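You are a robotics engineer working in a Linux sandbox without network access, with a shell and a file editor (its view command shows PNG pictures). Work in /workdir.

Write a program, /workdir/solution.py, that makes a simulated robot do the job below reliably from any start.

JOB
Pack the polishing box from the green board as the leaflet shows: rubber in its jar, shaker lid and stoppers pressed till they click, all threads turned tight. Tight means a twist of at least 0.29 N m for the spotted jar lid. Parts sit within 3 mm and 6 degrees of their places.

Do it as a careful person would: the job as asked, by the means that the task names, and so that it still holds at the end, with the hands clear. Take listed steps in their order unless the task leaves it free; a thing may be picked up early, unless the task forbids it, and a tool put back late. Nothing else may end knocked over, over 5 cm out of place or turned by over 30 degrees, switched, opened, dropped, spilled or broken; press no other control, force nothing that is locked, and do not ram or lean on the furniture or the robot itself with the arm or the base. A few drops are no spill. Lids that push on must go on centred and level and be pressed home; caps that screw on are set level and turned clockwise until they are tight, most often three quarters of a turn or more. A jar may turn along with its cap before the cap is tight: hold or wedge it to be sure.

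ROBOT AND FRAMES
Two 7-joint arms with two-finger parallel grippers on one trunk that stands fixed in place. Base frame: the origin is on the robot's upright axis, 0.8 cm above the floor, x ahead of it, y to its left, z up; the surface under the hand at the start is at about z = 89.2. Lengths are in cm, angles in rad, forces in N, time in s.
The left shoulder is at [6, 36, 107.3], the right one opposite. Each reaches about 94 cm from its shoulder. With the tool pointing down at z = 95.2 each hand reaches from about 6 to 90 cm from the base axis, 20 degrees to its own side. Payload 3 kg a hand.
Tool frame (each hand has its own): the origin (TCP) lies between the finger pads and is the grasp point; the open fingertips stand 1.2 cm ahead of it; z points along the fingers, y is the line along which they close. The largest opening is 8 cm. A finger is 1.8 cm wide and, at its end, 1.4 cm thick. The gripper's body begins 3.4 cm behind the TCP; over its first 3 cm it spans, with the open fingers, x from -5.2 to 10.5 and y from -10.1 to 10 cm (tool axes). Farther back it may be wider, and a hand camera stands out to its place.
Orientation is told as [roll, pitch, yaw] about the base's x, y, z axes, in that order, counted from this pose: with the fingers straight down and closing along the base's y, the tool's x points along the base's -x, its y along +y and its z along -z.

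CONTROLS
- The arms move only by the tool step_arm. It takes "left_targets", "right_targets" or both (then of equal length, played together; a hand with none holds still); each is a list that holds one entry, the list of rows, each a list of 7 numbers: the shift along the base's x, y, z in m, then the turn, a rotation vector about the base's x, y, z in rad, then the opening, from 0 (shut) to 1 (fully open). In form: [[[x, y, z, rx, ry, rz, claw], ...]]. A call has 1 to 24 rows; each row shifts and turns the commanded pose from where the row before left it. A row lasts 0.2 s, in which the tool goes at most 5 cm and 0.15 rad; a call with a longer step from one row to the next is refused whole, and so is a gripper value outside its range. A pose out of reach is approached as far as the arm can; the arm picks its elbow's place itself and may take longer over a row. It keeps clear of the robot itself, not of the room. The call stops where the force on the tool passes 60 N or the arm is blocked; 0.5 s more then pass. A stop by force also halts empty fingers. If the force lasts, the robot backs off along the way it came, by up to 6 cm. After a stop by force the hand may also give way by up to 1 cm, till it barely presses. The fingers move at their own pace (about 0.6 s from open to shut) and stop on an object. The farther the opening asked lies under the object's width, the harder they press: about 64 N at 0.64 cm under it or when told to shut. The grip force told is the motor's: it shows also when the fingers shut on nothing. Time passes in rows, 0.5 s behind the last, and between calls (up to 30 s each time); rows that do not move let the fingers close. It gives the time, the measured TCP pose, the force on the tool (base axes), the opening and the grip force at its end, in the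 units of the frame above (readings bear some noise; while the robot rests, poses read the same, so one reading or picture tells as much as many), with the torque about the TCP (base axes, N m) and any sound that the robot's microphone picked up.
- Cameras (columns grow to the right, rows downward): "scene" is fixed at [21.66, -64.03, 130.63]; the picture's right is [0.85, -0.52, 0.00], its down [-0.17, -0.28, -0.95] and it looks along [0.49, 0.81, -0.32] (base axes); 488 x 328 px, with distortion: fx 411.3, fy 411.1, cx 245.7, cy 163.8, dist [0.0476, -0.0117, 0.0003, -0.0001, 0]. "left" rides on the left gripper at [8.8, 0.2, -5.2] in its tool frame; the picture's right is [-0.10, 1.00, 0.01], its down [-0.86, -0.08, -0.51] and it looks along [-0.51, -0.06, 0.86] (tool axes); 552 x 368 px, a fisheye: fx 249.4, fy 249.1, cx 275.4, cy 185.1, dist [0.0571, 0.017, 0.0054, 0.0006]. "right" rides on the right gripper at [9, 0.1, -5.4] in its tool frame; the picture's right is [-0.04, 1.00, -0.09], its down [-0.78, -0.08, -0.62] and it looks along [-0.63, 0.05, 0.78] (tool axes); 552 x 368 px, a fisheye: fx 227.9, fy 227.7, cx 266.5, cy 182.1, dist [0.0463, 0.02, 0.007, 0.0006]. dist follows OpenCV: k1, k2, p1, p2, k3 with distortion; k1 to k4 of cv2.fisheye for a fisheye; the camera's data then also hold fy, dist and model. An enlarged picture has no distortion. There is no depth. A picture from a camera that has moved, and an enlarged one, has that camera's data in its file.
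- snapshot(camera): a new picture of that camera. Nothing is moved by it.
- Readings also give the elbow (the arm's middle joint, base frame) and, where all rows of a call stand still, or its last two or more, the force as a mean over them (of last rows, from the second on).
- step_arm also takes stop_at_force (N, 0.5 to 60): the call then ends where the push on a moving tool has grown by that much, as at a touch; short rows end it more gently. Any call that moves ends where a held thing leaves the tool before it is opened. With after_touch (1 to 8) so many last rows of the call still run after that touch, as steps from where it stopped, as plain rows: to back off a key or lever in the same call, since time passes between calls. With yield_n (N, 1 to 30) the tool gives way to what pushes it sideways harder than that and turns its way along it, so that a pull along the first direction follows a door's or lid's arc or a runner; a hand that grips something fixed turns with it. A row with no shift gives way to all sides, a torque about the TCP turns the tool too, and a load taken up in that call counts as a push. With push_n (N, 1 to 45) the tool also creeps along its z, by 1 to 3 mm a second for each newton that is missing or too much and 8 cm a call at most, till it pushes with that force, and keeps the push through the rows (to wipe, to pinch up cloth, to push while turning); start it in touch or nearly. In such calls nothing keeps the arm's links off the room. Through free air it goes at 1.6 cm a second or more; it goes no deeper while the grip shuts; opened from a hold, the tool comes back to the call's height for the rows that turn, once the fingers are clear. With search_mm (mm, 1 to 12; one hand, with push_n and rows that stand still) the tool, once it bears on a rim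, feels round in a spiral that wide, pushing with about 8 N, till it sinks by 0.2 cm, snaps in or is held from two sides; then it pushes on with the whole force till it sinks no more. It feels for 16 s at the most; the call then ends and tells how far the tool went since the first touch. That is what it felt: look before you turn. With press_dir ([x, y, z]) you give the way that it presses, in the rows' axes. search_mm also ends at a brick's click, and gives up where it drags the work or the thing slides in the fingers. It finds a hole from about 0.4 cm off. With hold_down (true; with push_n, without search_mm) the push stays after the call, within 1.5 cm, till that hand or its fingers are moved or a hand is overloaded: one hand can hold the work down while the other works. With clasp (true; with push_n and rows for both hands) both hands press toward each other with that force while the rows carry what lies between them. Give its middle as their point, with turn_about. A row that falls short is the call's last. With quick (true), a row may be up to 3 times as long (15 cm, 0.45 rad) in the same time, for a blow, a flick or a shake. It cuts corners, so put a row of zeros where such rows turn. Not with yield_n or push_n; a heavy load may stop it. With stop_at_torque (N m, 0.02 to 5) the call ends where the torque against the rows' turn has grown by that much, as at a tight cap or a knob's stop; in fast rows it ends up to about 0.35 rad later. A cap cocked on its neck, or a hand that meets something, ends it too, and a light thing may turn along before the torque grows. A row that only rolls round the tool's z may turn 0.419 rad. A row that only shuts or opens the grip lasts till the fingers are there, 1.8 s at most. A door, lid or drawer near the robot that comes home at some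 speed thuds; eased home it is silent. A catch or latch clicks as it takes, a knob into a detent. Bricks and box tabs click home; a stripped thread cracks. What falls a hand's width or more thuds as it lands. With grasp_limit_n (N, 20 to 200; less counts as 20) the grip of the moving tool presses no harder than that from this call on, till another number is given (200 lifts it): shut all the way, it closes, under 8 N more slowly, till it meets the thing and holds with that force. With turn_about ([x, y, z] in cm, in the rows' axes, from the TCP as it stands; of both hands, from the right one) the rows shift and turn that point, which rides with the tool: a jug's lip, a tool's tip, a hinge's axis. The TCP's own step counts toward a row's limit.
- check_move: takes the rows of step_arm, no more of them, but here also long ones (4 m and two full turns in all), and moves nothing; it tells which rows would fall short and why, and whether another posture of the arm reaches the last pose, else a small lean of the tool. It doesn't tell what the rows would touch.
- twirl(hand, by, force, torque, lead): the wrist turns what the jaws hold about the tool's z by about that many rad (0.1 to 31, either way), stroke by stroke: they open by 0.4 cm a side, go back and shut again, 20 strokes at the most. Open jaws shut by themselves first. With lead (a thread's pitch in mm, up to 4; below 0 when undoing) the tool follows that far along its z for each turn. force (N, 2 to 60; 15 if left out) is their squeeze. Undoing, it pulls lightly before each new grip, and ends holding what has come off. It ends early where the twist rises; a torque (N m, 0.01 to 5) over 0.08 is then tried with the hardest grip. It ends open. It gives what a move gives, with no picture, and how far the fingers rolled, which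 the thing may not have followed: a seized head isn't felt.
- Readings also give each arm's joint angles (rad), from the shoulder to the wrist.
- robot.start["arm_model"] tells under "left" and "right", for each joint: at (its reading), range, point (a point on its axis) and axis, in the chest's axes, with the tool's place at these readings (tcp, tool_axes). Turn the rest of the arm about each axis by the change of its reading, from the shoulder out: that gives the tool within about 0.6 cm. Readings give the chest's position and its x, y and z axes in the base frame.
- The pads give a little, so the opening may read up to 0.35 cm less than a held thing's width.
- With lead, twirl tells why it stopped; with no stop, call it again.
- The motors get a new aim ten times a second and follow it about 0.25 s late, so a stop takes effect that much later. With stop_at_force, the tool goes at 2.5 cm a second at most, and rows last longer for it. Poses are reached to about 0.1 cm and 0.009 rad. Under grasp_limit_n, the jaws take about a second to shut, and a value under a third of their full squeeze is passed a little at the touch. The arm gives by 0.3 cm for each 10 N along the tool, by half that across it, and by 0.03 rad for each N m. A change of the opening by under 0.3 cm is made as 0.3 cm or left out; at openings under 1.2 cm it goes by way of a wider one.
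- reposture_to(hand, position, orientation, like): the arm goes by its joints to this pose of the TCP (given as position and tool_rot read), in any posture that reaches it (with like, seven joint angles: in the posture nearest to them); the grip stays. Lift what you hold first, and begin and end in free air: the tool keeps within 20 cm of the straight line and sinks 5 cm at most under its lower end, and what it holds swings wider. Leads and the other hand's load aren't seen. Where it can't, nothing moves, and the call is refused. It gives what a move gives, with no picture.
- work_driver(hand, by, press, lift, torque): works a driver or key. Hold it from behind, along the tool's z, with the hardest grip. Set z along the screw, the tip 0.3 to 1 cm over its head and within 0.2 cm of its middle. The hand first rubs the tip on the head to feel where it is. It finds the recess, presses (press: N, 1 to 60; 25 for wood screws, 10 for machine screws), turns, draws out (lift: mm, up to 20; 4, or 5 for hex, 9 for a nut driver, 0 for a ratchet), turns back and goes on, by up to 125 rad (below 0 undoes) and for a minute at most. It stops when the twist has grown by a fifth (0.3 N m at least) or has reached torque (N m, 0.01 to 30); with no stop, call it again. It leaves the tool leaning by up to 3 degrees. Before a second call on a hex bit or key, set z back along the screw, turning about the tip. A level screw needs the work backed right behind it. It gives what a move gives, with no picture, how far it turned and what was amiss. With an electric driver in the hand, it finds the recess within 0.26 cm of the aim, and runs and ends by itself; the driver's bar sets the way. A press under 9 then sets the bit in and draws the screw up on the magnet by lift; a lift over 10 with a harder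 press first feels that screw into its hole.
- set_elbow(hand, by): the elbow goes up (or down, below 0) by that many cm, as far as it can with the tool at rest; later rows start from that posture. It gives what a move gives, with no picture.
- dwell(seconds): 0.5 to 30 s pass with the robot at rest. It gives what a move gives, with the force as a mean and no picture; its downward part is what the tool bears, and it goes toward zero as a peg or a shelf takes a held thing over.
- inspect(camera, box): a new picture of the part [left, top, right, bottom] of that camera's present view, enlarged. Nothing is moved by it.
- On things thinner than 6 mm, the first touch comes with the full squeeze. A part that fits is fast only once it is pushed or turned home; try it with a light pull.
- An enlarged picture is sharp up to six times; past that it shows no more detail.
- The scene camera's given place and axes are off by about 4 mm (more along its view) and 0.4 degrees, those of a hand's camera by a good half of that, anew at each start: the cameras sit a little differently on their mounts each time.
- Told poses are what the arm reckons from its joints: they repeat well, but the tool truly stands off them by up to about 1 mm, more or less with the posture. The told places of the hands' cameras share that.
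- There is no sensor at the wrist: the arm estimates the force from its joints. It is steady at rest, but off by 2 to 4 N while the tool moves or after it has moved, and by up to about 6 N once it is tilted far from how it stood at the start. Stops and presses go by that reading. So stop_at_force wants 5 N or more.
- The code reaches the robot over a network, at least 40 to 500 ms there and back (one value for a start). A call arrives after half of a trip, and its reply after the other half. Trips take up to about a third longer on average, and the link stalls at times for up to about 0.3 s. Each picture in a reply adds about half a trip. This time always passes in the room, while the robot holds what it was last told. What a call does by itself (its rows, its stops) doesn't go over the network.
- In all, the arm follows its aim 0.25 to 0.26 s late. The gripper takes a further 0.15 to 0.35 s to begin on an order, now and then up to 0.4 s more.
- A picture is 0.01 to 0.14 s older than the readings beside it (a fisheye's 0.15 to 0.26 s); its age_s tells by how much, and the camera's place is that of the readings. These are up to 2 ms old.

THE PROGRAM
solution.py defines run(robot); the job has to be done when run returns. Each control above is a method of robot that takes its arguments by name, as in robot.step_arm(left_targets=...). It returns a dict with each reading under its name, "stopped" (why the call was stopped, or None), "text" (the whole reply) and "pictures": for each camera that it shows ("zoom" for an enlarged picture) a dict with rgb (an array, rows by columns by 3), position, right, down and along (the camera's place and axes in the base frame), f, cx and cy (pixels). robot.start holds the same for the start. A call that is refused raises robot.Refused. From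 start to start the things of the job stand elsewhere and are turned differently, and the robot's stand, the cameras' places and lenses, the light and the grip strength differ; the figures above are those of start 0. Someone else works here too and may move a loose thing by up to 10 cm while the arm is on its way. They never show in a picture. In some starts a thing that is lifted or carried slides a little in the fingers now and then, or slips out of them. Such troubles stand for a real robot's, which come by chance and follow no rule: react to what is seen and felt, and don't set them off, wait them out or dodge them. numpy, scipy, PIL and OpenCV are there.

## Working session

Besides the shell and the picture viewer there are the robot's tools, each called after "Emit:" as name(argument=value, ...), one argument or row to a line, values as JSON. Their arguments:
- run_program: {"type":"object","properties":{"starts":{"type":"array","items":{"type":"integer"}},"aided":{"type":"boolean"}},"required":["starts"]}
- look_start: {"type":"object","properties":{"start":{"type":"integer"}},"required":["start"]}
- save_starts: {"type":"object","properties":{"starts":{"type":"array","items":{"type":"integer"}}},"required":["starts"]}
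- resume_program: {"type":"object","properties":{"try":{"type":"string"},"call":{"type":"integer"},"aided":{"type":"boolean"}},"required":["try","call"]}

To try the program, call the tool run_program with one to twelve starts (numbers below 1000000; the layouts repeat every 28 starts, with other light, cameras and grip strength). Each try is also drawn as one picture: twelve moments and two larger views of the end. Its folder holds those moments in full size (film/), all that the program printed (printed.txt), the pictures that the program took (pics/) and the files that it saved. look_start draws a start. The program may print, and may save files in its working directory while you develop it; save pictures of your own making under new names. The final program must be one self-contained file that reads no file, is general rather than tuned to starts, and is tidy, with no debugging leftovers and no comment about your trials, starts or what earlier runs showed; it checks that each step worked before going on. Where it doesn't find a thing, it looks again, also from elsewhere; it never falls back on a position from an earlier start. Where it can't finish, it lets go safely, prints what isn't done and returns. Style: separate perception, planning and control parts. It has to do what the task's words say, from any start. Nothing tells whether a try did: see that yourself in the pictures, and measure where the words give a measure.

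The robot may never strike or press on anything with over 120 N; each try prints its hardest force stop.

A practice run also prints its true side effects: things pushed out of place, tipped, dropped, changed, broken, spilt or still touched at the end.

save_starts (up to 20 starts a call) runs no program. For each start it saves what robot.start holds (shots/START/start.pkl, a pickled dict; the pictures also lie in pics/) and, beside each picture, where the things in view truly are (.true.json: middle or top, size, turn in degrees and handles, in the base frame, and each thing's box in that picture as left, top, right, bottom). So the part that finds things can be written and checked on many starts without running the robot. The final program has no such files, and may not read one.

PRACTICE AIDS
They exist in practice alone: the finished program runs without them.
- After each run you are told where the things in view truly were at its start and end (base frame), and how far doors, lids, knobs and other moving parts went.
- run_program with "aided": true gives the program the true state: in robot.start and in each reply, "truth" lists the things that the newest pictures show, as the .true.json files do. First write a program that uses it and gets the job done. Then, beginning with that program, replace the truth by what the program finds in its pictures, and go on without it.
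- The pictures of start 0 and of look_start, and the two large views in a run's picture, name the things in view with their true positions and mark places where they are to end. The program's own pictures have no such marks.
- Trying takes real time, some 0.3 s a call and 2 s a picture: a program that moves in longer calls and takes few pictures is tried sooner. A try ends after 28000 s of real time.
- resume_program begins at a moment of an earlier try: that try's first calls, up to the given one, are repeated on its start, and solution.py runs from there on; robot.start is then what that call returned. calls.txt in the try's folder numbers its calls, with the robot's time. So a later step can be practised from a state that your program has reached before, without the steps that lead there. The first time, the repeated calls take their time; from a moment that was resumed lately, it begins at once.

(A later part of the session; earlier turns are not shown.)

```bash
cd /workdir && cat src/40_parts* src/45_clutter*
```

```text
def paint_map(view, paint):
    """How well each pixel agrees with a paint, from 0 to 1."""
    if paint not in view.maps:
        soft = cv2.GaussianBlur(view.rgb.astype(np.float32), (0, 0), 0.8)
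        hue, saturation, value = cv2.split(cv2.cvtColor(soft, cv2.COLOR_RGB2HSV))
        hues, saturations, values = PAINTS[paint]
        off_hue = np.maximum(abs((hue - np.mean(hues) + 180) % 360 - 180) - np.ptp(hues) / 2, 0)
        misfit = ((np.radians(off_hue) * saturation / 0.07) ** 2
                  + ((saturation - saturation.clip(*saturations)) / 0.08) ** 2
                  + (np.log((value + 1) / (value.clip(*values) + 1)) / 0.25) ** 2)
        view.maps[paint] = np.exp(-misfit).astype(np.float32)
        if paint == "spotted":
            view.maps[paint] = np.minimum(2 * cv2.GaussianBlur(view.maps[paint], (0, 0), 0.3 * view.scale), 1)
        if paint in ("frill", "spotted"):
            view.maps[paint] *= speckle_map(view)
    return view.maps[paint]


def speckle_map(view):
    """How clearly the brightness round each pixel varies in all directions, from 0 to 1."""
    light = cv2.GaussianBlur(np.log(view.smooth[..., 0] + 10), (0, 0), 0.05 * view.scale)
    dx, dy = (cv2.Sobel(light, -1, *order, scale=view.scale / 8) for order in ((1, 0), (0, 1)))
    xx, yy, xy = (cv2.GaussianBlur(product, (0, 0), 0.3 * view.scale) for product in (dx * dx, dy * dy, dx * dy))
    weakest = np.sqrt(abs(xx + yy - np.hypot(xx - yy, 2 * xy)) / 2)
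    return np.clip((weakest - 0.13) / 0.17, 0, 1)


def fixed_edges(view, scene):
    """A mask of the edges of the board and the box in the view."""
    if "fixed" not in view.maps:
        edges = [(area, area.rim) for area in TERRACES + HOLES] + [(area, area.height) for area in TERRACES]
        view.maps["fixed"] = view.stencil(np.vstack([scene.frame(area).apply(area.edge(z, 0.05)[0]) for area, z in edges]), 0.15)
    return view.maps["fixed"]


FAINT, LIKELY, SURE = 0.38, 0.5, 0.75


class Finder:
    """Finds one part in a set of views. Where it is expected, glare or shade may hide its paints."""

    def __init__(self, scene, part, views, expected=False):
        self.scene, self.part, self.views, self.expected = scene, part, views, expected
        self.kind, self.look = part.kind, part.kind.look

    def shown(self, view, points):
        return view.shows(points) & ~self.scene.hides(points, view.pose.p, self.part)

    def outline(self, view, pose):
        """The points and tangents of the outline that the view can show, and their share of it."""
        points, tangents = self.look.outline(pose.local(view.pose.p), 0.06 * self.look.reach)
        points = pose.apply(points)
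        seen = self.shown(view, points) & (sample(fixed_edges(view, self.scene), view.project(points)) == 0)
        return points[seen], tangents[seen] @ pose.R.T, seen.sum() / max(len(seen), 1)

    def paint_votes(self, view, pose, shifts, thorough=False):
        """How well the part's paints show in the view, for each shift of it."""
        look, eye = self.look, pose.local(view.pose.p)
        points, paints = look.skin[look.dabs], look.paints[look.dabs]
        weights = np.maximum(np.sum(unit(eye - points) * look.normals[look.dabs], -1) - 0.2, 0)
        weights[weights > 0] *= ~look.hides(points[weights > 0], eye)
        if thorough:
            weights *= self.shown(view, pose.apply(points))
        votes, shares = [np.full(len(shifts), 0.3)], [0.01]
        for paint in set(paints[weights > 0]):
            these = (paints == paint) & (weights > 0)
            found = sample(paint_map(view, paint), view.project(pose.apply(points[these]) + shifts[:, None]))
            votes.append(found @ weights[these] / weights[these].sum())
            shares.append(weights[these].sum() ** 0.7)
        return (np.exp(np.average(np.log(np.array(votes) + 0.15), 0, shares)) - 0.15).clip(0)

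    def match(self, pose):
        """How well the views show the part's outline and paints at this pose, from 0 to 1."""
        scores, shares = [0.0], [0.1 * np.clip(len(self.views), 1, 3)]
        for view in self.views:
            points, tangents, share = self.outline(view, pose)
            if len(points) > 5:
                edges = edge_equations(view, points, tangents, 1.5 + 0.12 * view.scale_at(pose.p))[2].mean()
                paints = self.paint_votes(view, pose, np.zeros((1, 3)), True)[0]
                if self.expected:
                    paints = 0.4 + 0.6 * paints
                elif self.kind is RUBBER:
                    edges *= self.ends_there(view, pose)
                scores.append(edges * np.sqrt(paints))
                shares.append(share)
        return np.average(scores, weights=shares) / self.kind.clarity

    @staticmethod
    def ends_there(view, pose):
        """Near 1 if no frill shows round the rubber's own, as it would for a larger rubber."""
        top = pose.apply(2.2 * Z)
        rings = np.vstack([radius * level(np.arange(32) * np.pi / 16)[:, :2] for radius in (2.3, 2.6, 2.9)])
        pixels = view.project(top) + view.scale_at(top) * rings
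        outside = sample(view.stencil(pose.apply(RUBBER.look.skin), 0.4), pixels) == 0
        beyond = np.mean(outside & (sample(paint_map(view, "frill"), pixels) > 0.8))
        return np.clip((0.2 - beyond) / 0.15, 0, 1)

    def fit(self, prior, spread, frame=np.eye(3), reaches=(0.5, 0.35, 0.25, 0.15, 0.1, 0.1)):
        """Fits the outline; spread tells how far it may shift and turn along the frame's axes."""
        pose, axes = prior, np.kron(np.eye(2), frame)
        stiffness = axes / np.square(spread) @ axes.T
        for reach in reaches:
            system, pull = stiffness.copy(), stiffness @ np.r_[prior.p - pose.p, rotvec_of(prior.R @ pose.R.T)]
            for view in self.views:
                points, tangents, _ = self.outline(view, pose)
                if len(points) > 5:
                    scale = view.scale_at(pose.p)
                    slopes, misfit, weight = edge_equations(view, points, tangents, 1.2 + reach * scale)
                    rows = np.c_[slopes, np.cross(points - pose.p, slopes)]
                    weight = 0.2 * weight / (0.4 + 0.025 * scale) ** 2
                    system, pull = system + rows.T * weight @ rows, pull + rows.T @ (weight * misfit)
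            change = np.linalg.solve(system, pull)
            pose = pose.turned(turn(change[3:])).shifted(change[:3])
        return pose

    def search(self):
        """The best match anywhere in the views, and its pose."""
        spots = self.footings()
        sources = [(self.seat_guesses(), len(HOLES))]
        sources += [(self.guesses(rest, spots), 4 if len(self.headings(rest)) == 1 else 1) for rest in self.kind.rests]
        best = 0.0, None
        for count, enough in ((2, 0.8), (4, 0.75), (8, 0.65), (16, 0)):
            guesses = [guess for source, share in sources for guess in itertools.islice(source, count * share)]
            guesses.sort(key=lambda guess: -guess[0])
            poses = (pose for votes, pose in guesses if votes > max(0.35 * self.kind.clarity, 0.7 * guesses[0][0]) and self.has_room(pose))
            for pose in itertools.islice(poses, 4):
                score, pose = Finder(self.scene, self.part, [view for view in self.views if view.frames(pose.p)]).refine(pose)
                if score > best[0] and self.has_room(pose):
                    best = score, pose
            if best[0] > enough:
                break
        return best

    def footings(self):
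        """Points that a part can stand on; near a step in the ground, on both of its levels."""
        places = grid(steps(-56, 56, 0.35), steps(-38, 32, 0.35))
        floors = [(BOARD, TABLE, ~BOARD.covers(1.08 * places))]
        floors += [(area, area.height, area.covers(places - np.sign(places - area.centre))) for area in (BOARD, *RACKS, INSET)]
        spots = np.vstack([self.scene.frame(area).apply(np.insert(places[these], 2, z, 1)) for area, z, these in floors])
        if self.scene.leaflet is not None:
            spots = spots[~LEAFLET.contains(self.scene.leaflet.local(spots + Z))]
        return spots[np.sum([view.frames(spots + Z) for view in self.views], 0) >= min(2, len(self.views))]

    @cached_property
    def marks(self):
        """For each view, how much of the part's paints, and of unexplained edges, lies round each pixel."""
        def around(image, size):
            window = (int(size) | 1,) * 2
            return cv2.blur(cv2.blur(image.astype(np.float32), window), window).clip(0)

        maps, extent = [], norm(self.look.skin[self.look.dabs].std(0))
        known = np.vstack([part.pose.apply(part.kind.look.skin) for part in self.scene.others(self.part)] + [-Z])
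        for view in self.views:
            free = 1 - view.stencil(known, 0.3)
            edges = edge_map(view, 1).max(0) / 255 * free * (1 - cv2.dilate(fixed_edges(view, self.scene), disc(1)))
            paints = [around(paint_map(view, paint) * free, 1.8 * extent * view.scale) + 0.005
                      for paint in set(self.look.paints[self.look.dabs])]
            maps.append(np.sqrt(np.max(paints, 0) * np.min(paints, 0)).clip(0, 0.3)
                        * around(edges ** 2, 1.8 * extent * view.scale).clip(0, 0.08))
        return maps

    def headings(self, rest):
        """The headings worth trying for the part when it rests so."""
        if isinstance(self.look, Brick):
            return np.arange(12) * np.pi / 12
        return [0] if abs(rest[2, 2]) > 0.99 else steps(0, 2 * np.pi, min(1.2 / self.look.reach, 0.5))[1:]

    def guesses(self, rest, spots):
        """The best rough pose in each patch of the ground, likeliest patch first, with its votes."""
        centres = spots + self.kind.shape.lift(rest) * Z
        middles = centres + (self.look.skin[self.look.dabs].mean(0) @ rest[2]) * Z
        seen = np.array([view.frames(middles) for view in self.views])
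        marks = np.array([sample(marks, view.project(middles)) for view, marks in zip(self.views, self.marks)])
        hints = (marks ** 0.25 * seen).sum(0) / (seen.sum(0) + 0.5)
        headings = self.headings(rest)
        likely = np.argsort(-hints)[:np.sum(hints > 0.5 * hints.max())]
        while len(likely):
            shifts = centres[likely] - centres[likely[0]]
            patch = (abs(shifts) < (3.5 if len(headings) == 1 else 2.2)).all(1)
            poses = [Pose(centres[likely[0]], turn(heading * Z) @ rest) for heading in headings]
            votes = np.array([self.votes(pose, shifts[patch]) for pose in poses])
            which, shift = np.unravel_index(votes.argmax(), votes.shape)
            yield votes.max(), poses[which].shifted(shifts[patch][shift])
            likely = likely[~patch]

    def seat_guesses(self):
        """The part standing in each hole and on each of its hosts, with the votes for that."""
        poses = [self.scene.frame(hole) * Pose([*hole.centre, hole.height + self.kind.shape.height / 2]) for hole in HOLES]
        for pose in poses + [self.scene.box * step.place for step in self.hosted]:
            yield self.votes(pose, np.zeros((1, 3)))[0], pose

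    @cached_property
    def hosted(self):
        """The steps that put such a part on one that is packed."""
        hosts = [part.kind for part in self.scene.parts if part.packed]
        return [step for step in sum(STEPS, []) if step.kind is self.kind and step.host in hosts]

    def votes(self, pose, shifts):
        """A quick, lenient match for each shift of the pose."""
        votes = [np.zeros(len(shifts))]
        for view in self.views:
            if view.frames(pose.p):
                points, tangents = self.look.outline(pose.local(view.pose.p), 0.14 * self.look.reach)
                votes.append(edge_votes(view, pose.apply(points), tangents @ pose.R.T, shifts, 0.25)
                             * np.sqrt(self.paint_votes(view, pose, shifts)))
        return np.sum(votes, 0) / (len(votes) - 0.7)

    def refine(self, pose):
        """The match and exact pose near this one: resting flat, or aslant over a step in the ground."""
        loose = (1, 1, 0.6, 0.3, 0.3, 0.3)
        slants = [self.fit(pose, loose, reaches=(0.6, 0.5, 0.4, 0.3, 0.2, 0.15, 0.1))]
        flats = [self.fit(self.laid_flat(start), (1, 1, 0.03, 0.002, 0.002, 0.3)) for start in (pose, slants[0])]
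        skin = slants[0].apply(self.kind.shape.skin[::10])
        ground = self.scene.ground(skin)
        if np.ptp(ground) > 0.1:
            uphill = unit((ground - ground.mean()) @ skin * [1, 1, 0])
            slants.append(self.fit(Pose(slants[0].p, turn(0.35 * np.cross(uphill, Z)) @ flats[1].R), loose))
        scored = [(self.match(pose) * (1.0 if self.is_stable(pose) else 0.75), pose) for pose in flats]
        scored += [(self.match(pose) * (0.9 if np.ptp(ground) > 0.1 and self.is_stable(pose) else 0.7), pose) for pose in slants]
        return max(scored, key=lambda pair: pair[0])

    def shows_down(self, depth):
        """Whether the views show the part down in its seat, not missing or caught on the rim, by depth higher."""
        pose = self.part.pose
        if self.kind.soft:
            return np.mean([self.paint_votes(view, pose, np.zeros((1, 3))) for view in self.views]) > 0.3
        seated, caught = (self.match(self.fit(pose.shifted(rise * Z), (0.1, 0.1, 0.1, 0.02, 0.02, 0.02))) for rise in (0, depth))
        return seated > max(caught, LIKELY)

    def in_hand(self, held, bumped):
        """The part's pose in the frame of the tool that holds it.

        It may have slid or swung from held, the more likely so if it has bumped into something.
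        """
        tool = self.views[0].tool
        if self.kind.soft or (not bumped and self.outline(self.views[0], tool * held)[2] < 0.3):
            return held
        fits = [(max(self.match(tool * held), FAINT - 0.1) + (0 if bumped else 0.15), tool * held)]
        for slide in (0, 0.4, 0.8, -0.4):
            pose = self.fit((tool * held).shifted(-slide * Z), (0.003, 0.003, 0.2, 0.001, 0.001, 0.001))
            fits.append((self.match(pose) - 0.1 * abs(slide), pose))
        for swings, slides, give in (((0,), (0, 0.5), 0.004), ((-0.2, 0, 0.2), (0, 0.6), 0.1),
                                     ((-0.9, -0.65, -0.4, 0.4, 0.65, 0.9), (0.3,), 0.1)):
            if max(score for score, _ in fits) < 0.9:
                for swing, slide in itertools.product(swings, slides):
                    guess = (tool * held.turned(turn(swing * Y), PAD_MIDDLE * Z)).shifted(-slide * Z)
                    pose = self.fit(guess, (0.15, 0.05, 0.15, 0.004, give, 0.004), tool.R)
                    fits.append((self.match(pose) - 0.15 - 0.1 * (abs(swing) + slide) - give / 2, pose))
        return tool.inverse() * max(fits, key=lambda fit: fit[0])[1]

    def is_hosted(self, pose):
        return any(self.scene.is_seated(step, pose) for step in self.hosted)

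    def is_stable(self, pose):
        """Whether the part rests on its host, or on the ground all round its middle without sinking into it."""
        if self.is_hosted(pose):
            return True
        skin = pose.apply(self.kind.shape.skin[::3])
        outward = 0.2 * unit((skin - pose.p) * [1, 1, 0])
        grounds = np.array([self.scene.ground(skin + shift) for shift in (-outward, outward)])
        feet = skin[skin[:, 2] < grounds.max(0) + 0.22] - pose.p
        return (len(feet) > 0 and (skin[:, 2] < grounds.min(0) - 0.3).mean() < 0.01
                and (feet @ level(np.arange(16) * np.pi / 8).T).max(0).min() > -0.15)

    def laid_flat(self, pose):
        """The nearest pose in which the part rests on level ground or on its host."""
        shape, up = self.kind.shape, pose.R[2]
        if isinstance(shape, Brick):
            ups = np.vstack([np.eye(3), -np.eye(3)])
        else:
            ups = np.array([rest[2, 2] * Z + norm(rest[2, :2]) * unit(up * [1, 1, 0]) for rest in self.kind.rests])
        axes = shortest_turn(pose.R @ ups[(ups @ up).argmax()], Z) @ pose.R
        if self.is_hosted(pose):
            return Pose(pose.p, axes)
        heights = np.unique(self.scene.ground(pose.apply(shape.skin[::20]))) + shape.lift(axes)
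        return Pose([*pose.p[:2], heights[abs(heights - pose.p[2]).argmin()]], axes)

    def has_room(self, pose):
        """Whether the part can lie so without reaching into the box or another thing."""
        points = pose.apply(0.8 * self.kind.shape.skin[::20])
        taken = points[:, 2] < self.scene.ground(points) - 1.2
        for shape, other in self.scene.solids(self.part):
            if (self.kind, shape) != (RUBBER, JAR.shape):
                taken |= shape.contains(other.local(points))
        return taken.mean() < 0.08 or self.is_hosted(pose)


def sighted_place(scene, seat, view):
    """The seat's pose as this view shows the box, or the part that it lies on."""
    if seat.step is None:
        return seat.pose
    box, match = fit_frame(scene, scene.box, box_edges(scene, 0.15), view)
    place = (box if match > 0.4 else scene.box) * seat.step.place
    for host in (part for part in scene.parts if part.kind is seat.step.host):
        finder = Finder(scene, host, [view], True)
        pose = finder.fit(Pose([*place.p[:2], host.pose.p[2]], host.pose.R), (0.08, 0.08, 0.01, 0.001, 0.001, 0.001))
        if finder.match(pose) > LIKELY:
            place = Pose([*pose.p[:2], place.p[2]], place.R)
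    return place


def find_clutter(scene, views):
    """Points on things that are not of the kit, from views of one area out of several directions."""
    known = np.vstack([pose.apply(shape.skin) for shape, pose in scene.solids()])
    clouds = [raised_points(scene, view, [other for other in views if other is not view], known) for view in views]
    points = np.vstack(clouds)
    points = points[(KDTree(known[::3]).query(points, distance_upper_bound=1.5)[0] > 1.2) & (points[:, 2] > scene.ground(points) + 0.8)]
    support = np.sort([KDTree(cloud).query_ball_point(points, 0.7, return_length=True) for cloud in clouds], 0)
    points = points[support[-2] >= 8]
    return points[KDTree(points).query_ball_point(points, 2.0, return_length=True) >= 110]


def raised_points(scene, view, others, known):
    """Points above the ground at which the other views show the same pattern as this one."""
    def local_mean(image):
        return cv2.blur(image, (7, 7))

    def pattern(source, warp):
        image = cv2.warpPerspective(np.log(cv2.blur(source.smooth[..., 0], (3, 3)) + 15), warp @ np.diag([2.0, 2.0, 1.0]),
                                    view.size // 2, flags=cv2.INTER_LINEAR | cv2.WARP_INVERSE_MAP)
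        return image, local_mean(image), np.sqrt(np.maximum(local_mean(image ** 2) - local_mean(image) ** 2, 0) + 0.03 ** 2)

    image, mean, spread = pattern(view, np.eye(3))
    heights = scene.box.p[2] + steps(TABLE, 16, 0.3)
    corners = grid([-1, 1], [-1, 1]) * 60 + view.size / 2
    agreement = np.ones((len(heights), *image.shape), np.float32)
    for (k, height), other in itertools.product(enumerate(heights), others):
        warp = cv2.getPerspectiveTransform(np.float32(corners), np.float32(other.project(view.cast(corners, height))))
        twin, twin_mean, twin_spread = pattern(other, warp)
        agreement[k] = np.minimum(agreement[k], (local_mean(image * twin) - mean * twin_mean) / (spread * twin_spread))
    explained = view.stencil(known, 0.7) | cv2.dilate(fixed_edges(view, scene), disc(0.5 * view.scale))
    rows, columns = np.nonzero(agreement.max(0) > np.maximum(agreement[:7].max(0) + 0.1, 0.72))
    free = explained[2 * rows, 2 * columns] == 0
    return view.cast(2 * np.c_[columns, rows], heights[agreement.argmax(0)[rows, columns]])[free]
```

```bash
cd /workdir && cat src/50_arm* src/55_relief* src/60_route*
```

```text
# ======================================================================================
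# Planning
# ======================================================================================

def tool_axes(lean, spin):
    """The tool's axes: pointing down, spun about the vertical, then leant by a rotation vector."""
    return turn(lean) @ turn(spin * Z) @ DOWN


def lean_and_spin(R):
    lean = shortest_turn(-Z, R[:, 2])
    return rotvec_of(lean), heading_of(-(lean.T @ R)[:, 0])


@dataclass
class Postures:
    """Where an arm's joints lie for a batch of tool poses, and how awkward each pose is."""
    wrist: np.ndarray
    forearm: np.ndarray
    hinge: np.ndarray
    spare: np.ndarray
    cost: np.ndarray


class ArmModel:
    """One arm, taken to keep its elbow up."""

    def __init__(self, model, chest):
        points, axes = np.array(model["point"]), np.array(model["axis"])
        self.shoulder = chest + points[0]
        self.side = np.sign(self.shoulder[1])
        self.upper, self.fore = norm(points[3] - points[0]), norm(points[4] - points[3])
        self.straight = model["at"][3] - angle_between(points[3] - points[0], points[4] - points[3])
        self.crank = np.arcsin(norm(np.cross(unit(points[4] - points[3]), axes[4])))
        hand = np.array(model["tcp"]) - points[4]
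        self.length, self.offset = abs(hand @ axes[6]), norm(np.cross(hand, axes[6]))
        self.bend_range = model["range"][5]
        self.roll_range = np.sort(self.side * np.array(model["range"][6]))

    def postures(self, p, R):
        """Solves the arm for tool places p (n by 3) and axes R (n by 3 by 3)."""
        z = R[:, :, 2]
        flange = p - self.length * z - self.shoulder
        hinge = level(heading_of(flange) + np.pi / 2)
        for _ in range(8):
            wrist = flange - self.offset * unit(np.cross(z, hinge))
            stretch, out = norm(wrist), level(heading_of(wrist))
            cosine = (stretch ** 2 + self.fore ** 2 - self.upper ** 2) / (2 * stretch * self.fore)
            slope = (np.arcsin(wrist[:, 2] / stretch) - np.arccos(np.clip(cosine, -1, 1)))[:, None]
            forearm = np.cos(slope - self.crank) * out + np.sin(slope - self.crank) * Z
            normal, bent = np.cross(Z, out), np.cross(forearm, z)
            upright = np.sum(bent * normal, -1)
            hinge = unit(hinge + unit(bent * np.where(upright < -0.7 * norm(bent), -1, 1)[:, None] + 0.05 * normal))
        twist = angle_between(hinge, normal)
        bend = angle_between(forearm, z) * np.sign(np.sum(bent * hinge, -1))
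        roll = np.arctan2(-np.sum(np.cross(hinge, R[:, :, 1]) * z, -1), np.sum(hinge * R[:, :, 1], -1))
        roll_left = np.ptp(self.roll_range) / 2 - abs(wrap(roll - self.roll_range.mean()))
        spare = self.upper + self.fore - stretch
        cost = (1.2 * np.exp(-np.maximum(spare, 0) / 1.2) + 2 * np.exp(-np.maximum(roll_left, 0) / 0.3)
                + 0.3 * twist ** 2 * (1 + 3 * np.exp(-(bend / 0.6) ** 2)) + 0.6 * np.exp(-2 * bend))
        fits = (spare > 0.08) & (stretch > 28) & (roll_left > 0.1) & (twist < 2.2) & (bend > self.bend_range[0] + 0.1)
        return Postures(self.shoulder + wrist, forearm, hinge, spare, np.where(fits, cost, np.inf))

    def sag(self, tool, elbow):
        """How far the elbow lies below the highest place that it could take at this tool pose."""
        along = unit(self.postures(*stack([tool])).wrist[0] - self.shoulder)
        out = elbow - self.shoulder - (elbow - self.shoulder) @ along * along
        return norm(out) * norm(along[:2]) - out[2]

    def drawn_in(self, p, R, spare):
        """The tool places, each moved toward the shoulder till so much reach is left."""
        for _ in range(3):
            postures = self.postures(p, R)
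            p = p - np.maximum(spare - postures.spare, 0)[:, None] * level(heading_of(postures.wrist - self.shoulder))
        return p

    def cloud(self, p, R):
        """Points on the underside of wrist and forearm, for each tool pose."""
        postures = self.postures(p, R)
        flange = p - self.length * R[:, :, 2]
        balls = [(flange - 3 * R[:, :, 2], 4.6), ((flange + postures.wrist) / 2, 4.8)]
        balls += [(postures.wrist - back * postures.forearm - inward * self.side * postures.hinge, radius)
                  for back, inward, radius in FOREARM]
        around = np.vstack([level(np.arange(12) * np.pi / 6), unit(level(np.arange(9) * np.pi / 4.5) - 0.8 * Z), -Z])
        return np.concatenate([centre[:, None] + radius * around for centre, radius in balls], 1)

    def attitude(self, tool):
        """The tool's lean and spin, the spin counted so that it lies within the wrist's range."""
        lean, spin = lean_and_spin(tool.R)
        middle = heading_of(tool.p - self.length * tool.axis - self.shoulder) + self.roll_range.mean()
        return lean, middle + wrap(spin - middle)

    def sweep(self, start, end):
        """Poses from start to end that turn the wrist the way that it can go."""
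        (lean0, spin0), (lean1, spin1) = self.attitude(start), self.attitude(end)
        count = max(norm(end.p - start.p) / 2.5, abs(spin1 - spin0) / 0.2, norm(lean1 - lean0) / 0.12, 1)
        return [Pose(start.p + t * (end.p - start.p), tool_axes(lean0 + t * (lean1 - lean0), spin0 + t * (spin1 - spin0)))
                for t in steps(0, 1, 1 / count)]


def stack(poses):
    return np.array([pose.p for pose in poses]), np.array([pose.R for pose in poses])



class Relief:
    """A map of the heights of all that is on the table, but for the parts left out."""

    CELL, HALF = 0.125, np.array([72.0, 44.0])
    SURVEYED, UNSEEN = 50.0, 14.0

    def __init__(self, scene, *left_out, floor=TABLE):
        self.frame = scene.board
        self.size = (2 * self.HALF / self.CELL).astype(int)
        self.heights = np.full(self.size, TABLE, np.float32)
        self.add(scene.clutter)
        self.heights = cv2.morphologyEx(self.heights, cv2.MORPH_CLOSE, np.ones((13, 13)))
        self.heights[abs(np.arange(self.size[0]) * self.CELL - self.HALF[0]) > self.SURVEYED] = self.UNSEEN
        for area in TERRACES:
            rim = (self.frame.local(scene.frame(area).apply(area.edge(0, 0.1)[0]))[:, :2] + self.HALF) / self.CELL
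            cv2.fillPoly(self.heights, [(rim - 0.5 * np.sign(rim - rim.mean(0)))[:, ::-1].astype(np.int32)], area.height)
        for shape, pose in scene.solids(*left_out):
            self.add(pose.apply(shape.skin))
        self.heights, self.widened = self.heights.clip(floor), {}

    def cells(self, x, y):
        rows, columns = (((v + np.float32(half)) / np.float32(self.CELL)).astype(np.int32).clip(0, size - 1)
                         for v, half, size in zip((x, y), self.HALF, self.size))
        return rows * self.size[1] + columns

    def add(self, points):
        x, y, z = self.frame.local(points).T
        np.maximum.at(self.heights.reshape(-1), self.cells(x, y), z.astype(np.float32))

    def around(self, cells, margin):
        """The greatest height within the margin of each cell."""
        if margin not in self.widened:
            self.widened[margin] = cv2.dilate(self.heights, disc(margin / self.CELL)).reshape(-1)
        return self.widened[margin][cells]

    def depth(self, points, margin):
        """How far each point lies below the highest thing within the margin."""
        x, y, z = np.moveaxis(self.frame.local(points), -1, 0)
        return self.around(self.cells(x, y), margin) - z

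    def sinkage(self, p, R, cloud, *margins):
        """For each margin and pose, the depth of the cloud's deepest point."""
        axes, places = (self.frame.R.T @ R).astype(np.float32), self.frame.local(p).astype(np.float32)
        x, y, z = (axes[:, k] @ cloud.T.astype(np.float32) + places[:, k, None] for k in range(3))
        cells = self.cells(x, y)
        return np.array([(self.around(cells, margin) - z).max(1) for margin in margins])

    def finger_sinkage(self, p, R, opening, *margins):
        half = R[:, :, 1] * np.reshape(opening, (-1, 1)) / 2
        return np.maximum(*(self.sinkage(p + side * half, R, FINGER_CLOUD * [1, side, 1], *margins) for side in (-1, 1)))

    def pinches(self, p, R, opening, width):
        """Whether the fingers touch something as they close from this opening to this width."""
        return np.any([self.finger_sinkage(p, R, width + share * (opening - width), 0)[0] > 0 for share in (0, 0.35, 0.7)], 0)

    def room(self, arm, p, R, opening):
        """About how much room, up to 1 cm, the hand has at each pose; below 0 it would touch something.

        The body and the arm have to keep farther off than the fingers for the same figure.
        """
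        margins = np.array([0.125, 0.25, 0.5, 1.0])
        room = np.minimum(margins[:, None], -1.5 * self.finger_sinkage(p, R, opening, *margins)).max(0)
        near = room > -1.2
        body = np.minimum(margins[:, None], -0.6 * self.sinkage(p[near], R[near], BODY_CLOUD, 0.5, 0.75, 1.0, 2.0)).max(0)
        cloud = arm.cloud(p[near], R[near])
        links = np.max([np.minimum(0.3 * margin ** 1.7, -0.4 * self.depth(cloud, margin).max(1)) for margin in (1.0, 2.0)], 0)
        room[near] = np.min([room[near], body, links], 0)
        return room


def route(arm, relief, start, end, cloud):
    """Tool poses that lead from start up, then over everything in the way, then down to end."""
    straight, R = stack(arm.sweep(start, end))
    spare = min(1.0, *arm.postures(straight, R).spare[[0, -1]].clip(0.2))
    p = arm.drawn_in(straight, R, spare)
    for spread in (3, 1, 1):
        depth = np.maximum(relief.sinkage(p, R, cloud, 2.0)[0], relief.depth(arm.cloud(p, R), 2.0).max(1))
        heights = ndimage.maximum_filter1d(p[:, 2] + np.maximum(depth + 1.3, 0), spread)
        heights = np.minimum(np.maximum.accumulate(heights), np.maximum.accumulate(heights[::-1])[::-1])
        p = arm.drawn_in(np.c_[straight[:, :2], heights], R, spare)
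    return (climb(arm, start, p[0, 2] - start.p[2]), [Pose(*pair) for pair in zip(p, R)][1:],
            climb(arm, end, p[-1, 2] - end.p[2])[-2::-1] + [end])


def climb(arm, start, rise):
    """Tool poses that lead straight up, but for giving way to the arm's reach."""
    p = start.p + steps(0, rise, 2.0)[1:, None] * Z
    spare = arm.postures(*stack([start])).spare.clip(0.1, 0.5)
    return [Pose(place, start.R) for place in arm.drawn_in(p, np.tile(start.R, (len(p), 1, 1)), spare)]


def widest_opening(relief, tool, least, more):
    """The opening, up to more above the least, that leaves the most room on both sides of the fingers."""
    openings = steps(least, min(least + more, WIDEST), 0.1)
    margins = np.array([0.125, 0.25, 0.5, 1.0])
    free = relief.finger_sinkage(*stack([tool] * len(openings)), openings, *margins) < -0.05
    return openings[np.minimum((free * margins[:, None]).max(0) * 1.5, (openings - least) / 2 + LEAST_ROOM).argmax()]


GAZE = unit([-0.38, 0, 0.92])
ATTITUDES = np.array([tool_axes(lean * level(heading), spin)
                      for lean, heading in [(0, 0.0), *grid((0.25, 0.5, 0.75), np.arange(12) * np.pi / 6)]
                      for spin in np.arange(18) * np.pi / 9])


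def viewpoints(arm, mount, relief, target, distance, sight, like, insist):
    """Tool poses from which the hand's camera looks at the target about along sight, best first.

    insist tells how much it counts that the tool's axes stay like the given ones.
    """
    p = target - ATTITUDES @ (distance * GAZE + mount.p)
    postures = arm.postures(p, ATTITUDES)
    cost = postures.cost + 5 * angle_between(ATTITUDES @ GAZE, sight) + insist * angle_between(ATTITUDES[:, :, 0], like[:, 0])
    best = np.array([i for i in cost.argsort() if np.isfinite(cost[i]) and postures.spare[i] > 1][:120], int)
    return [Pose(p[i], ATTITUDES[i]) for i in best[relief.room(arm, p[best], ATTITUDES[best], 0.0) > 0.9]]


STROKE = 0.25


def presses(scene, arms, part):
    """Hands, each with a tool pose at which its shut fingertips bear on the middle of the part's top; best first."""
    top, grasps = part.kind.shape.height / 2 * Z, []
    for pitch in np.radians(np.arange(-30, 31, 10)):
        axes = turn(pitch * Y) @ DOWN
        grasps.append(Grasp(Pose(top - axes @ fingertip(axes), axes), 0.0, 4 * abs(pitch)))
    planner = Planner(scene, arms, part, grasps)
    plans = [(options.cost[row].min() + grasp.cost, options.hand, [options.best(row).tool])
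             for options in (planner.options(hand, Seat(part.pose, 2.0)) for hand in arms) for row, grasp in enumerate(grasps)]
    return [plan[1:] for plan in sorted(plans, key=lambda plan: plan[0]) if plan[0] < BLOCKED]


def strokes(scene, arms, part, opening):
    """Hands, each with the tool poses of the longest clockwise turn that it can give the lid; best first."""
    relief, place, plans = Relief(scene, part), part.pose.p + 0.95 * Z, []
    for hand, arm in arms.items():
        spins = heading_of(place - arm.shoulder) + arm.roll_range.mean() + steps(2.5, -2.5, STROKE)
        poses = [Pose(place, tool_axes(0 * Z, spin)) for spin in spins]
        postures = arm.postures(*stack([pose.shifted(2 * Z) for pose in poses]))
        runs, count = ndimage.label(np.isfinite(postures.cost) & (relief.room(arm, *stack(poses), opening) > LEAST_ROOM))
        for run in range(1, count + 1):
            plans.append((postures.cost.min() - 0.1 * np.sum(runs == run), hand, list(itertools.compress(poses, runs == run))))
    return [plan[1:] for plan in sorted(plans, key=lambda plan: plan[0]) if len(plan[2]) > 2]
```

```bash
cd /workdir && cat src/58_plan*
```

```text
GAP, LEAST_ROOM = 0.3, 0.12
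RESTING, MISHAP, CLEARING, AWKWARD, BLOCKED = 1.0, 1.5, 2.5, 3.5, 20.0


@dataclass
class Seat:
    """Where a part is to be put down.

    It goes straight down by depth to get there, and may be let go as much as short above it.
    """
    pose: Pose
    depth: float = 0.0
    short: float = 0.0
    step: Step = None


@dataclass
class Reach:
    """A hand at a part: the tool's pose and opening, and whether loose parts are in its way."""
    hand: str
    tool: Pose
    opening: float
    hindered: bool


@dataclass
class Move:
    """One carry: a hand takes the part with this grasp and puts it in the seat; with no grasp, it drags it there.

    reaches holds its pick and its place, then those of the carry that is to follow, if any.
    """
    part: Part
    grasp: Grasp
    seat: Seat
    reaches: list
    cost: float


@dataclass
class Options:
    """One hand's reaches for each grasp (rows) and each symmetric twin of a part's pose (columns)."""
    hand: str
    p: np.ndarray
    R: np.ndarray
    opening: np.ndarray
    cost: np.ndarray
    hindered: np.ndarray

    @property
    def usable(self):
        return self.cost.min(1) < BLOCKED

    def best(self, row):
        at = row, self.cost[row].argmin()
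        return Reach(self.hand, Pose(self.p[at], self.R[at]), self.opening[at], self.hindered[at])


def retreat_of(tool):
    """The way up, per cm of height, that keeps the same distance from both pads."""
    way = Z - tool.R[2, 1] * tool.R[:, 1]
    return way / way[2]


def fingertip(axes):
    """The point of the shut fingertips, in the tool's frame, that first touches level ground."""
    return np.clip(-20 * axes[2], -1, 1) * [0.75, 1.1, TIP]


def squared(shape, held, grasp):
    """A part's pose in the tool's frame once the closing jaws have centred and turned it."""
    planned = grasp.tool.inverse()
    axes = shape.aligned(held.R, planned.R)
    held = Pose(held.p, axes).turned(shortest_turn(axes @ planned.R[1], Y), PAD_MIDDLE * Z + (held.p[1] - planned.p[1]) * Y)
    return held.shifted((planned.p[1] - held.p[1]) * Y)


def cheapest_first(moves):
    return sorted(moves, key=lambda move: move.cost)


class Planner:
    """Works out how to carry one part through the scene as it is now."""

    def __init__(self, scene, arms, part, grasps=None):
        self.scene, self.arms, self.part, self.grasps = scene, arms, part, grasps or part.kind.grasps
        self.relief = Relief(scene, part)
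        self.cleared = Relief(scene, part, *(other for other in scene.parts if not other.packed))

    def rate(self, arm, p, R, opening, lift=0.5, gap=1.0):
        """The cost of going down to each tool pose from lift above it, and whether loose parts have to go first.

        Past BLOCKED, the cost tells how far the pose is from being possible.
        """
        low, high = arm.postures(p, R), arm.postures(p + lift * Z, R)
        strain = np.maximum(low.cost, high.cost) + 0.8 * angle_between(R[:, :, 2], -Z) ** 2
        for mishap in self.part.mishaps:
            strain += MISHAP * (norm(p - mishap.p) < 2) * (np.sum(R * mishap.R, (1, 2)) > 2.8)
        costs, doubtful = [], np.isfinite(strain)
        for relief, extra in ((self.relief, 0), (self.cleared, CLEARING)):
            room = np.where(doubtful, gap, np.where(low.spare < 0.1, low.spare - 3, -np.inf))
            for batch in np.array_split(np.flatnonzero(doubtful), doubtful.sum() // 200 + 1):
                room[batch] = np.minimum(room[batch], relief.room(arm, p[batch], R[batch], opening[batch]))
            costs.append(np.where(room > LEAST_ROOM, strain + extra + 0.2 / room.clip(LEAST_ROOM) - 0.2, BLOCKED + 1 - room))
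            doubtful &= room <= LEAST_ROOM
        return np.minimum(*costs), costs[1] < costs[0]

    def options(self, hand, seat, wanted=True):
        """The ways to hold the part in the seat with each of the wanted grasps."""
        twins = seat.pose.R @ self.part.kind.shape.symmetries
        offsets, axes = stack([grasp.tool for grasp in self.grasps])
        p, R = seat.pose.p + np.einsum("sij,gj->gsi", twins, offsets), twins @ axes[:, None]
        opening = np.outer([min(grasp.width + 2 * GAP, WIDEST) for grasp in self.grasps], np.ones(len(twins)))
        these = np.reshape(wanted, (-1, 1)) & (R[..., 2, 2] < -0.3) & (abs(R[..., 2, 1]) < 0.6)
        cost, hindered, rise = np.full(these.shape, np.inf), np.zeros_like(these), np.zeros(these.shape)
        if seat.short:
            rise[these] = (self.relief.finger_sinkage(p[these], R[these], opening[these], 0.25)[0] + 0.17).clip(0, seat.short)
            p[..., 2] += rise
        lift = np.maximum(seat.depth - rise[these], 0)[:, None] + 0.5
        cost[these], hindered[these] = self.rate(self.arms[hand], p[these], R[these], opening[these], lift)
        return Options(hand, p, R, opening, cost + rise, hindered)

    def nudge(self, picks):
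        """Adjusts the best of the picks to a cramped place: the jaws may close a little askew and off centre."""
        rows, columns = np.unravel_index(picks.cost.argsort(None)[:120], picks.cost.shape)
        widths = np.array([self.grasps[row].width for row in rows])
        limits = np.c_[np.minimum(0.17, 0.4 / widths), np.minimum(0.25, 0.7 / widths), np.minimum(2, (WIDEST - widths) / 2 - 0.15),
                       np.tile([0.07, 0.2, GAP - LEAST_ROOM], (len(rows), 1))]
        standing = isinstance(self.part.kind.shape, Lathe) and abs(self.part.pose.axis[2]) > 0.9
        axes = picks.R[rows, columns]
        middles = picks.p[rows, columns] + PAD_MIDDLE * axes[:, :, 2]
        changes, random = np.zeros(limits.shape), np.random.default_rng(0)
        for count, spread in zip(np.geomspace(120, 8, 10).astype(int), np.geomspace(0.9, 0.1, 10)):
            k = np.resize(picks.cost[rows, columns].argsort()[:count], 480)
            tried = (changes[k] + spread * random.standard_normal((480, 6)) * (random.random((480, 6)) < 0.6)).clip(-1, 1)
            roll, twist, aside, pitch, ahead, closer = (tried * limits[k]).T
            R = (Rotation.from_rotvec(twist[:, None] * Z).as_matrix() @ axes[k]
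                 @ Rotation.from_rotvec(np.c_[roll, pitch, 0 * roll]).as_matrix())
            p = middles[k] - PAD_MIDDLE * R[:, :, 2] + aside[:, None] * R[:, :, 1] + ahead[:, None] * np.cross(R[:, :, 1], Z)
            gap = GAP - abs(closer)
            opening = widths[k] + 2 * (gap + abs(aside)) + 0.6 * abs(roll) + (0 if standing else 1.5 * abs(twist))
            cost, hindered = self.rate(self.arms[picks.hand], p, R, opening, gap=gap)
            pinched = np.where(hindered, *(relief.pinches(p, R, opening, widths[k]) for relief in (self.cleared, self.relief)))
            cost += np.where(cost < BLOCKED, 0.3, 0.01) * np.sum(tried[:, :5] ** 2, 1)
            cost += BLOCKED * ((opening > WIDEST) | (pinched & (cost < BLOCKED)))
            for i in cost.argsort():
                at = rows[k[i]], columns[k[i]]
                if cost[i] < picks.cost[at]:
                    picks.p[at], picks.R[at], picks.opening[at] = p[i], R[i], opening[i]
                    picks.cost[at], picks.hindered[at], changes[k[i]] = cost[i], hindered[i], tried[i]

    @cached_property
    def picks(self):
        picks = [self.options(hand, self.seat_at(self.part.pose)) for hand in self.arms]
        if min(pick.cost.min() for pick in picks) > CLEARING:
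            for pick in picks:
                if pick.cost.min() < BLOCKED + 6:
                    self.nudge(pick)
        return picks

    def seat_at(self, pose):
        """The seat of the part when it rests at this pose."""
        shape = self.part.kind.shape
        if isinstance(shape, Lathe) and abs(pose.axis[2]) < 0.999:
            across = unit(np.cross(Z, pose.axis))
            pose = Pose(pose.p, np.c_[np.cross(across, pose.axis), across, pose.axis])
        foot = pose.p[2] - shape.lift(pose.R) - self.scene.board.p[2]
        return Seat(pose, max([0] + [hole.rim - foot for hole in HOLES if self.scene.covers(hole, pose.p)]))

    def carries(self, picks, seat, places=None):
        """The cheapest moves from the picks to the seat, for several grasps of each hand."""
        moves = []
        for pick in picks:
            if pick.usable.any():
                place = places[pick.hand] if places else self.options(pick.hand, seat, pick.usable)
                costs = pick.cost.min(1) + place.cost.min(1) + [grasp.cost for grasp in self.grasps]
                moves += [Move(self.part, self.grasps[row], seat, [pick.best(row), place.best(row)], costs[row])
                          for row in costs.argsort()[:12] if costs[row] < BLOCKED]
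        return cheapest_first(moves)

    def resting_poses(self, reserved=np.zeros((0, 3))):
        """Poses in which the part can rest on roomy spots of the board or next to it, clear of the reserved points."""
        shape, spots, rooms = self.part.kind.shape, [], []
        for height, places in ((0, grid(steps(-25, 25, 1), steps(-9, 9, 1))), (TABLE, grid(steps(-24, 35, 1), steps(-19, 6, 1)))):
            bare = (self.relief.heights <= max(height, -0.1)).astype(np.uint8)
            rooms.append(cv2.distanceTransform(bare, cv2.DIST_L2, 5).reshape(-1)[self.relief.cells(*places.T)] * Relief.CELL)
            spots.append(self.scene.board.apply(np.c_[places, np.full(len(places), height)]))
        spots, rooms = np.vstack(spots), np.concatenate(rooms)
        stretch = np.min([norm(spots - arm.shoulder) for arm in self.arms.values()], 0)
        for rest in self.part.kind.safe_rests:
            low = reserved[reserved[:, 2] < self.scene.board.p[2] + 2 * shape.lift(rest) + 2]
            room = np.minimum(rooms, KDTree(low[:, :2]).query(spots[:, :2])[0] - 3)
            appeal = np.where(room > 2, room.clip(0, 7) - 0.5 * (stretch - 76).clip(0) - 0.04 * norm(spots - self.part.pose.p), -np.inf)
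            upright = isinstance(shape, Lathe) and abs(rest[2, 2]) > 0.99
            for _ in range(5):
                spot = spots[appeal.argmax()]
                for heading in [0] if upright else np.arange(12 if isinstance(shape, Lathe) else 6) * np.pi / 6:
                    pose = Pose(spot + shape.lift(rest) * Z, turn(heading * Z) @ rest)
                    skin = pose.apply(shape.skin[::7])
                    if appeal.max() > -5 and self.relief.depth(skin, 1.0).max() < 0.05 and np.ptp(self.scene.ground(skin)) < 0.05:
                        yield pose
                appeal[norm(spots - spot) < 11] = -np.inf

    def tipped(self, pose):
        """The seat from which a stopper, let go with its cork still raised, falls into this lying pose."""
        axes = turn(0.39 * np.cross(Z, pose.axis)) @ pose.R
        shape = self.part.kind.shape
        return self.seat_at(Pose(pose.p + (shape.lift(axes) - shape.lift(pose.R)) * Z, axes))

    def moves(self, seat):
        """Moves to the seat or, where that is awkward, to a resting place on the way; best first."""
        places = {hand: self.options(hand, seat) for hand in self.arms}
        moves = self.carries(self.picks, seat, places)
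        if moves and moves[0].cost < AWKWARD + seat.short:
            return moves
        detour = RESTING * (1 + 1.5 * self.part.carries)
        for pose in self.resting_poses():
            stop = self.seat_at(pose)
            upturned = self.part.kind is STOPPER and self.part.pose.axis[2] < -0.5 and abs(pose.axis[2]) < 0.1
            firsts = self.carries(self.picks, self.tipped(pose) if upturned else stop)[:3]
            if firsts and firsts[0].cost < min([move.cost for move in moves], default=np.inf):
                picks = [self.options(hand, stop, places[hand].usable) for hand in self.arms]
                for second in self.carries(picks, seat, places)[:1]:
                    moves += [replace(first, reaches=first.reaches + second.reaches, cost=first.cost + second.cost + detour)
                              for first in firsts]
        return cheapest_first(moves)

    def drags(self, inset):
        """Moves that slide the part under the shut fingertips to where it is easier to take, best first."""
        hand = min(self.arms, key=lambda name: norm(self.part.pose.p - self.arms[name].shoulder))
        starts, moves = self.touches(hand, self.part.pose, inset)[:8], []
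        for pick, seat in self.slides[:6] if starts else []:
            ends = self.touches(hand, seat.pose, inset)
            for start in starts:
                for end in sorted(ends, key=lambda end: -np.sum(end.R * start.R))[:4]:
                    p, R = stack([start.toward(end, share) for share in steps(0, 1, 0.1)])
                    costs, hindered = self.rate(self.arms[hand], p, R, np.zeros(len(R)))
                    if start.is_near(end, np.inf, 0.5):
                        reaches = [Reach(hand, tool, 0.0, hindered.any()) for tool in (start, end)]
                        moves.append(Move(self.part, None, seat, reaches, costs.max() + pick))
        return cheapest_first(move for move in moves if move.cost < BLOCKED)

    @cached_property
    def slides(self):
        """The seats that the part can slide to and where it is easier to take, each after its cost; best first."""
        pose, present, slides = self.part.pose, min(BLOCKED, *(pick.cost.min() for pick in self.picks)), []
        skin = pose.apply(self.part.kind.shape.skin[::7])
        outward = unit((skin - pose.p) * [1, 1, 0])
        for heading, length in grid(np.arange(36) * np.pi / 18, (2, 3.5, 6)):
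            way = steps(0, length, 0.5)[1:, None] * level(heading)
            seat = self.seat_at(pose.shifted(way[-1]))
            grazes = [self.relief.depth(swept, 0).max() > 0.2 or np.ptp(self.scene.ground(swept)) > 0.05
                      for swept in (skin + margin * outward + way[:, None] for margin in (-0.3, 0, 0.3))]
            if not grazes[0]:
                pick = min(self.options(hand, seat).cost.min() for hand in self.arms)
                slides += [(pick + 0.1 * length + 1.5 * sum(grazes), seat)] * bool(pick < present - 0.5)
        return sorted(slides, key=lambda slide: slide[0])

    def touches(self, hand, pose, inset):
        """Tool poses for bearing on the top of the part at this pose, best first.

        A wide top is touched on the near side, but inset by so many times its height lest it tips.
        """
        arm, shape = self.arms[hand], self.part.kind.shape
        outward = heading_of(pose.p - arm.shoulder)
        top = np.r_[pose.p[:2], pose.apply(shape.skin)[:, 2].max()]
        if isinstance(shape, Lathe) and pose.axis[2] > 0.9:
            top -= max(shape.radius - inset * shape.height, 0) * level(outward)
        R = np.array([tool_axes(lean * level(outward - np.pi / 2 + aside), spin) for lean, aside, spin in
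                      grid(steps(0, 0.9, 0.05), steps(-0.9, 0.9, 0.1), np.arange(60) * np.pi / 30)])
        p = top - [axes @ fingertip(axes) for axes in R]
        costs = self.rate(arm, p, R, np.zeros(len(R)))[0]
        return [Pose(p[i], R[i]) for i in costs.argsort() if costs[i] < BLOCKED]

    def removals(self, reserved):
        """Moves that set the part down clear of the reserved points, best first."""
        moves = (move for pose in self.resting_poses(reserved) for move in self.carries(self.picks, self.seat_at(pose))[:4])
        return cheapest_first(move for move in moves if not any(reach.hindered for reach in move.reaches))

    def unloading(self, hand):
        """The best seat, and the tool's pose there, to put the part down with the only grasp; or None."""
        places = [(self.options(hand, self.seat_at(pose)), self.seat_at(pose)) for pose in self.resting_poses()]
        for place, seat in sorted(places, key=lambda pair: pair[0].cost.min()):
            if place.usable[0] and not place.best(0).hindered:
                return seat, place.best(0).tool
        return None

    def space(self, reaches):
        """Points of hand and arm at these reaches."""
        return np.vstack([np.vstack([reach.tool.apply(cloud_of(HAND_BOXES + finger_boxes(reach.opening), 0.8)),
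                                     self.arms[reach.hand].cloud(*stack([reach.tool]))[0]]) for reach in reaches])

    def blockers(self, reaches):
        """The loose parts that come near the hand or arm at these reaches, the worst first."""
        space, overlaps = self.space(reaches), {}
        for other in self.scene.others(self.part):
            skin = other.pose.apply(other.kind.shape.skin[::10])
            gaps = KDTree(space[space[:, 2] < skin[:, 2].max() + 0.4, :2]).query(skin[:, :2])[0]
            if not other.packed and gaps.min() < 1.4:
                overlaps[other] = np.exp(-2 * gaps).mean()
        return sorted(overlaps, key=overlaps.get, reverse=True)

    def plan(self, seat):
        """Moves that bring the part nearer to its seat, best first: carries, then drags."""
        yield from itertools.islice(self.unhindered(self.moves(seat)), 30)
        for inset in (1.4, 1.0, 0.7):
            yield from itertools.islice(self.unhindered(self.drags(inset)), 12)

    def unhindered(self, moves):
        """The moves or, where loose parts hinder one, moves that take those away."""
        tried = []
        for move in moves:
            hindered = [reach for reach in move.reaches if reach.hindered]
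            if not hindered:
                yield move
            elif len(tried) < 6:
                for blocker in self.blockers(hindered):
                    tried.append(blocker)
                    yield from Planner(self.scene, self.arms, blocker).removals(self.space(move.reaches))[:8]
```

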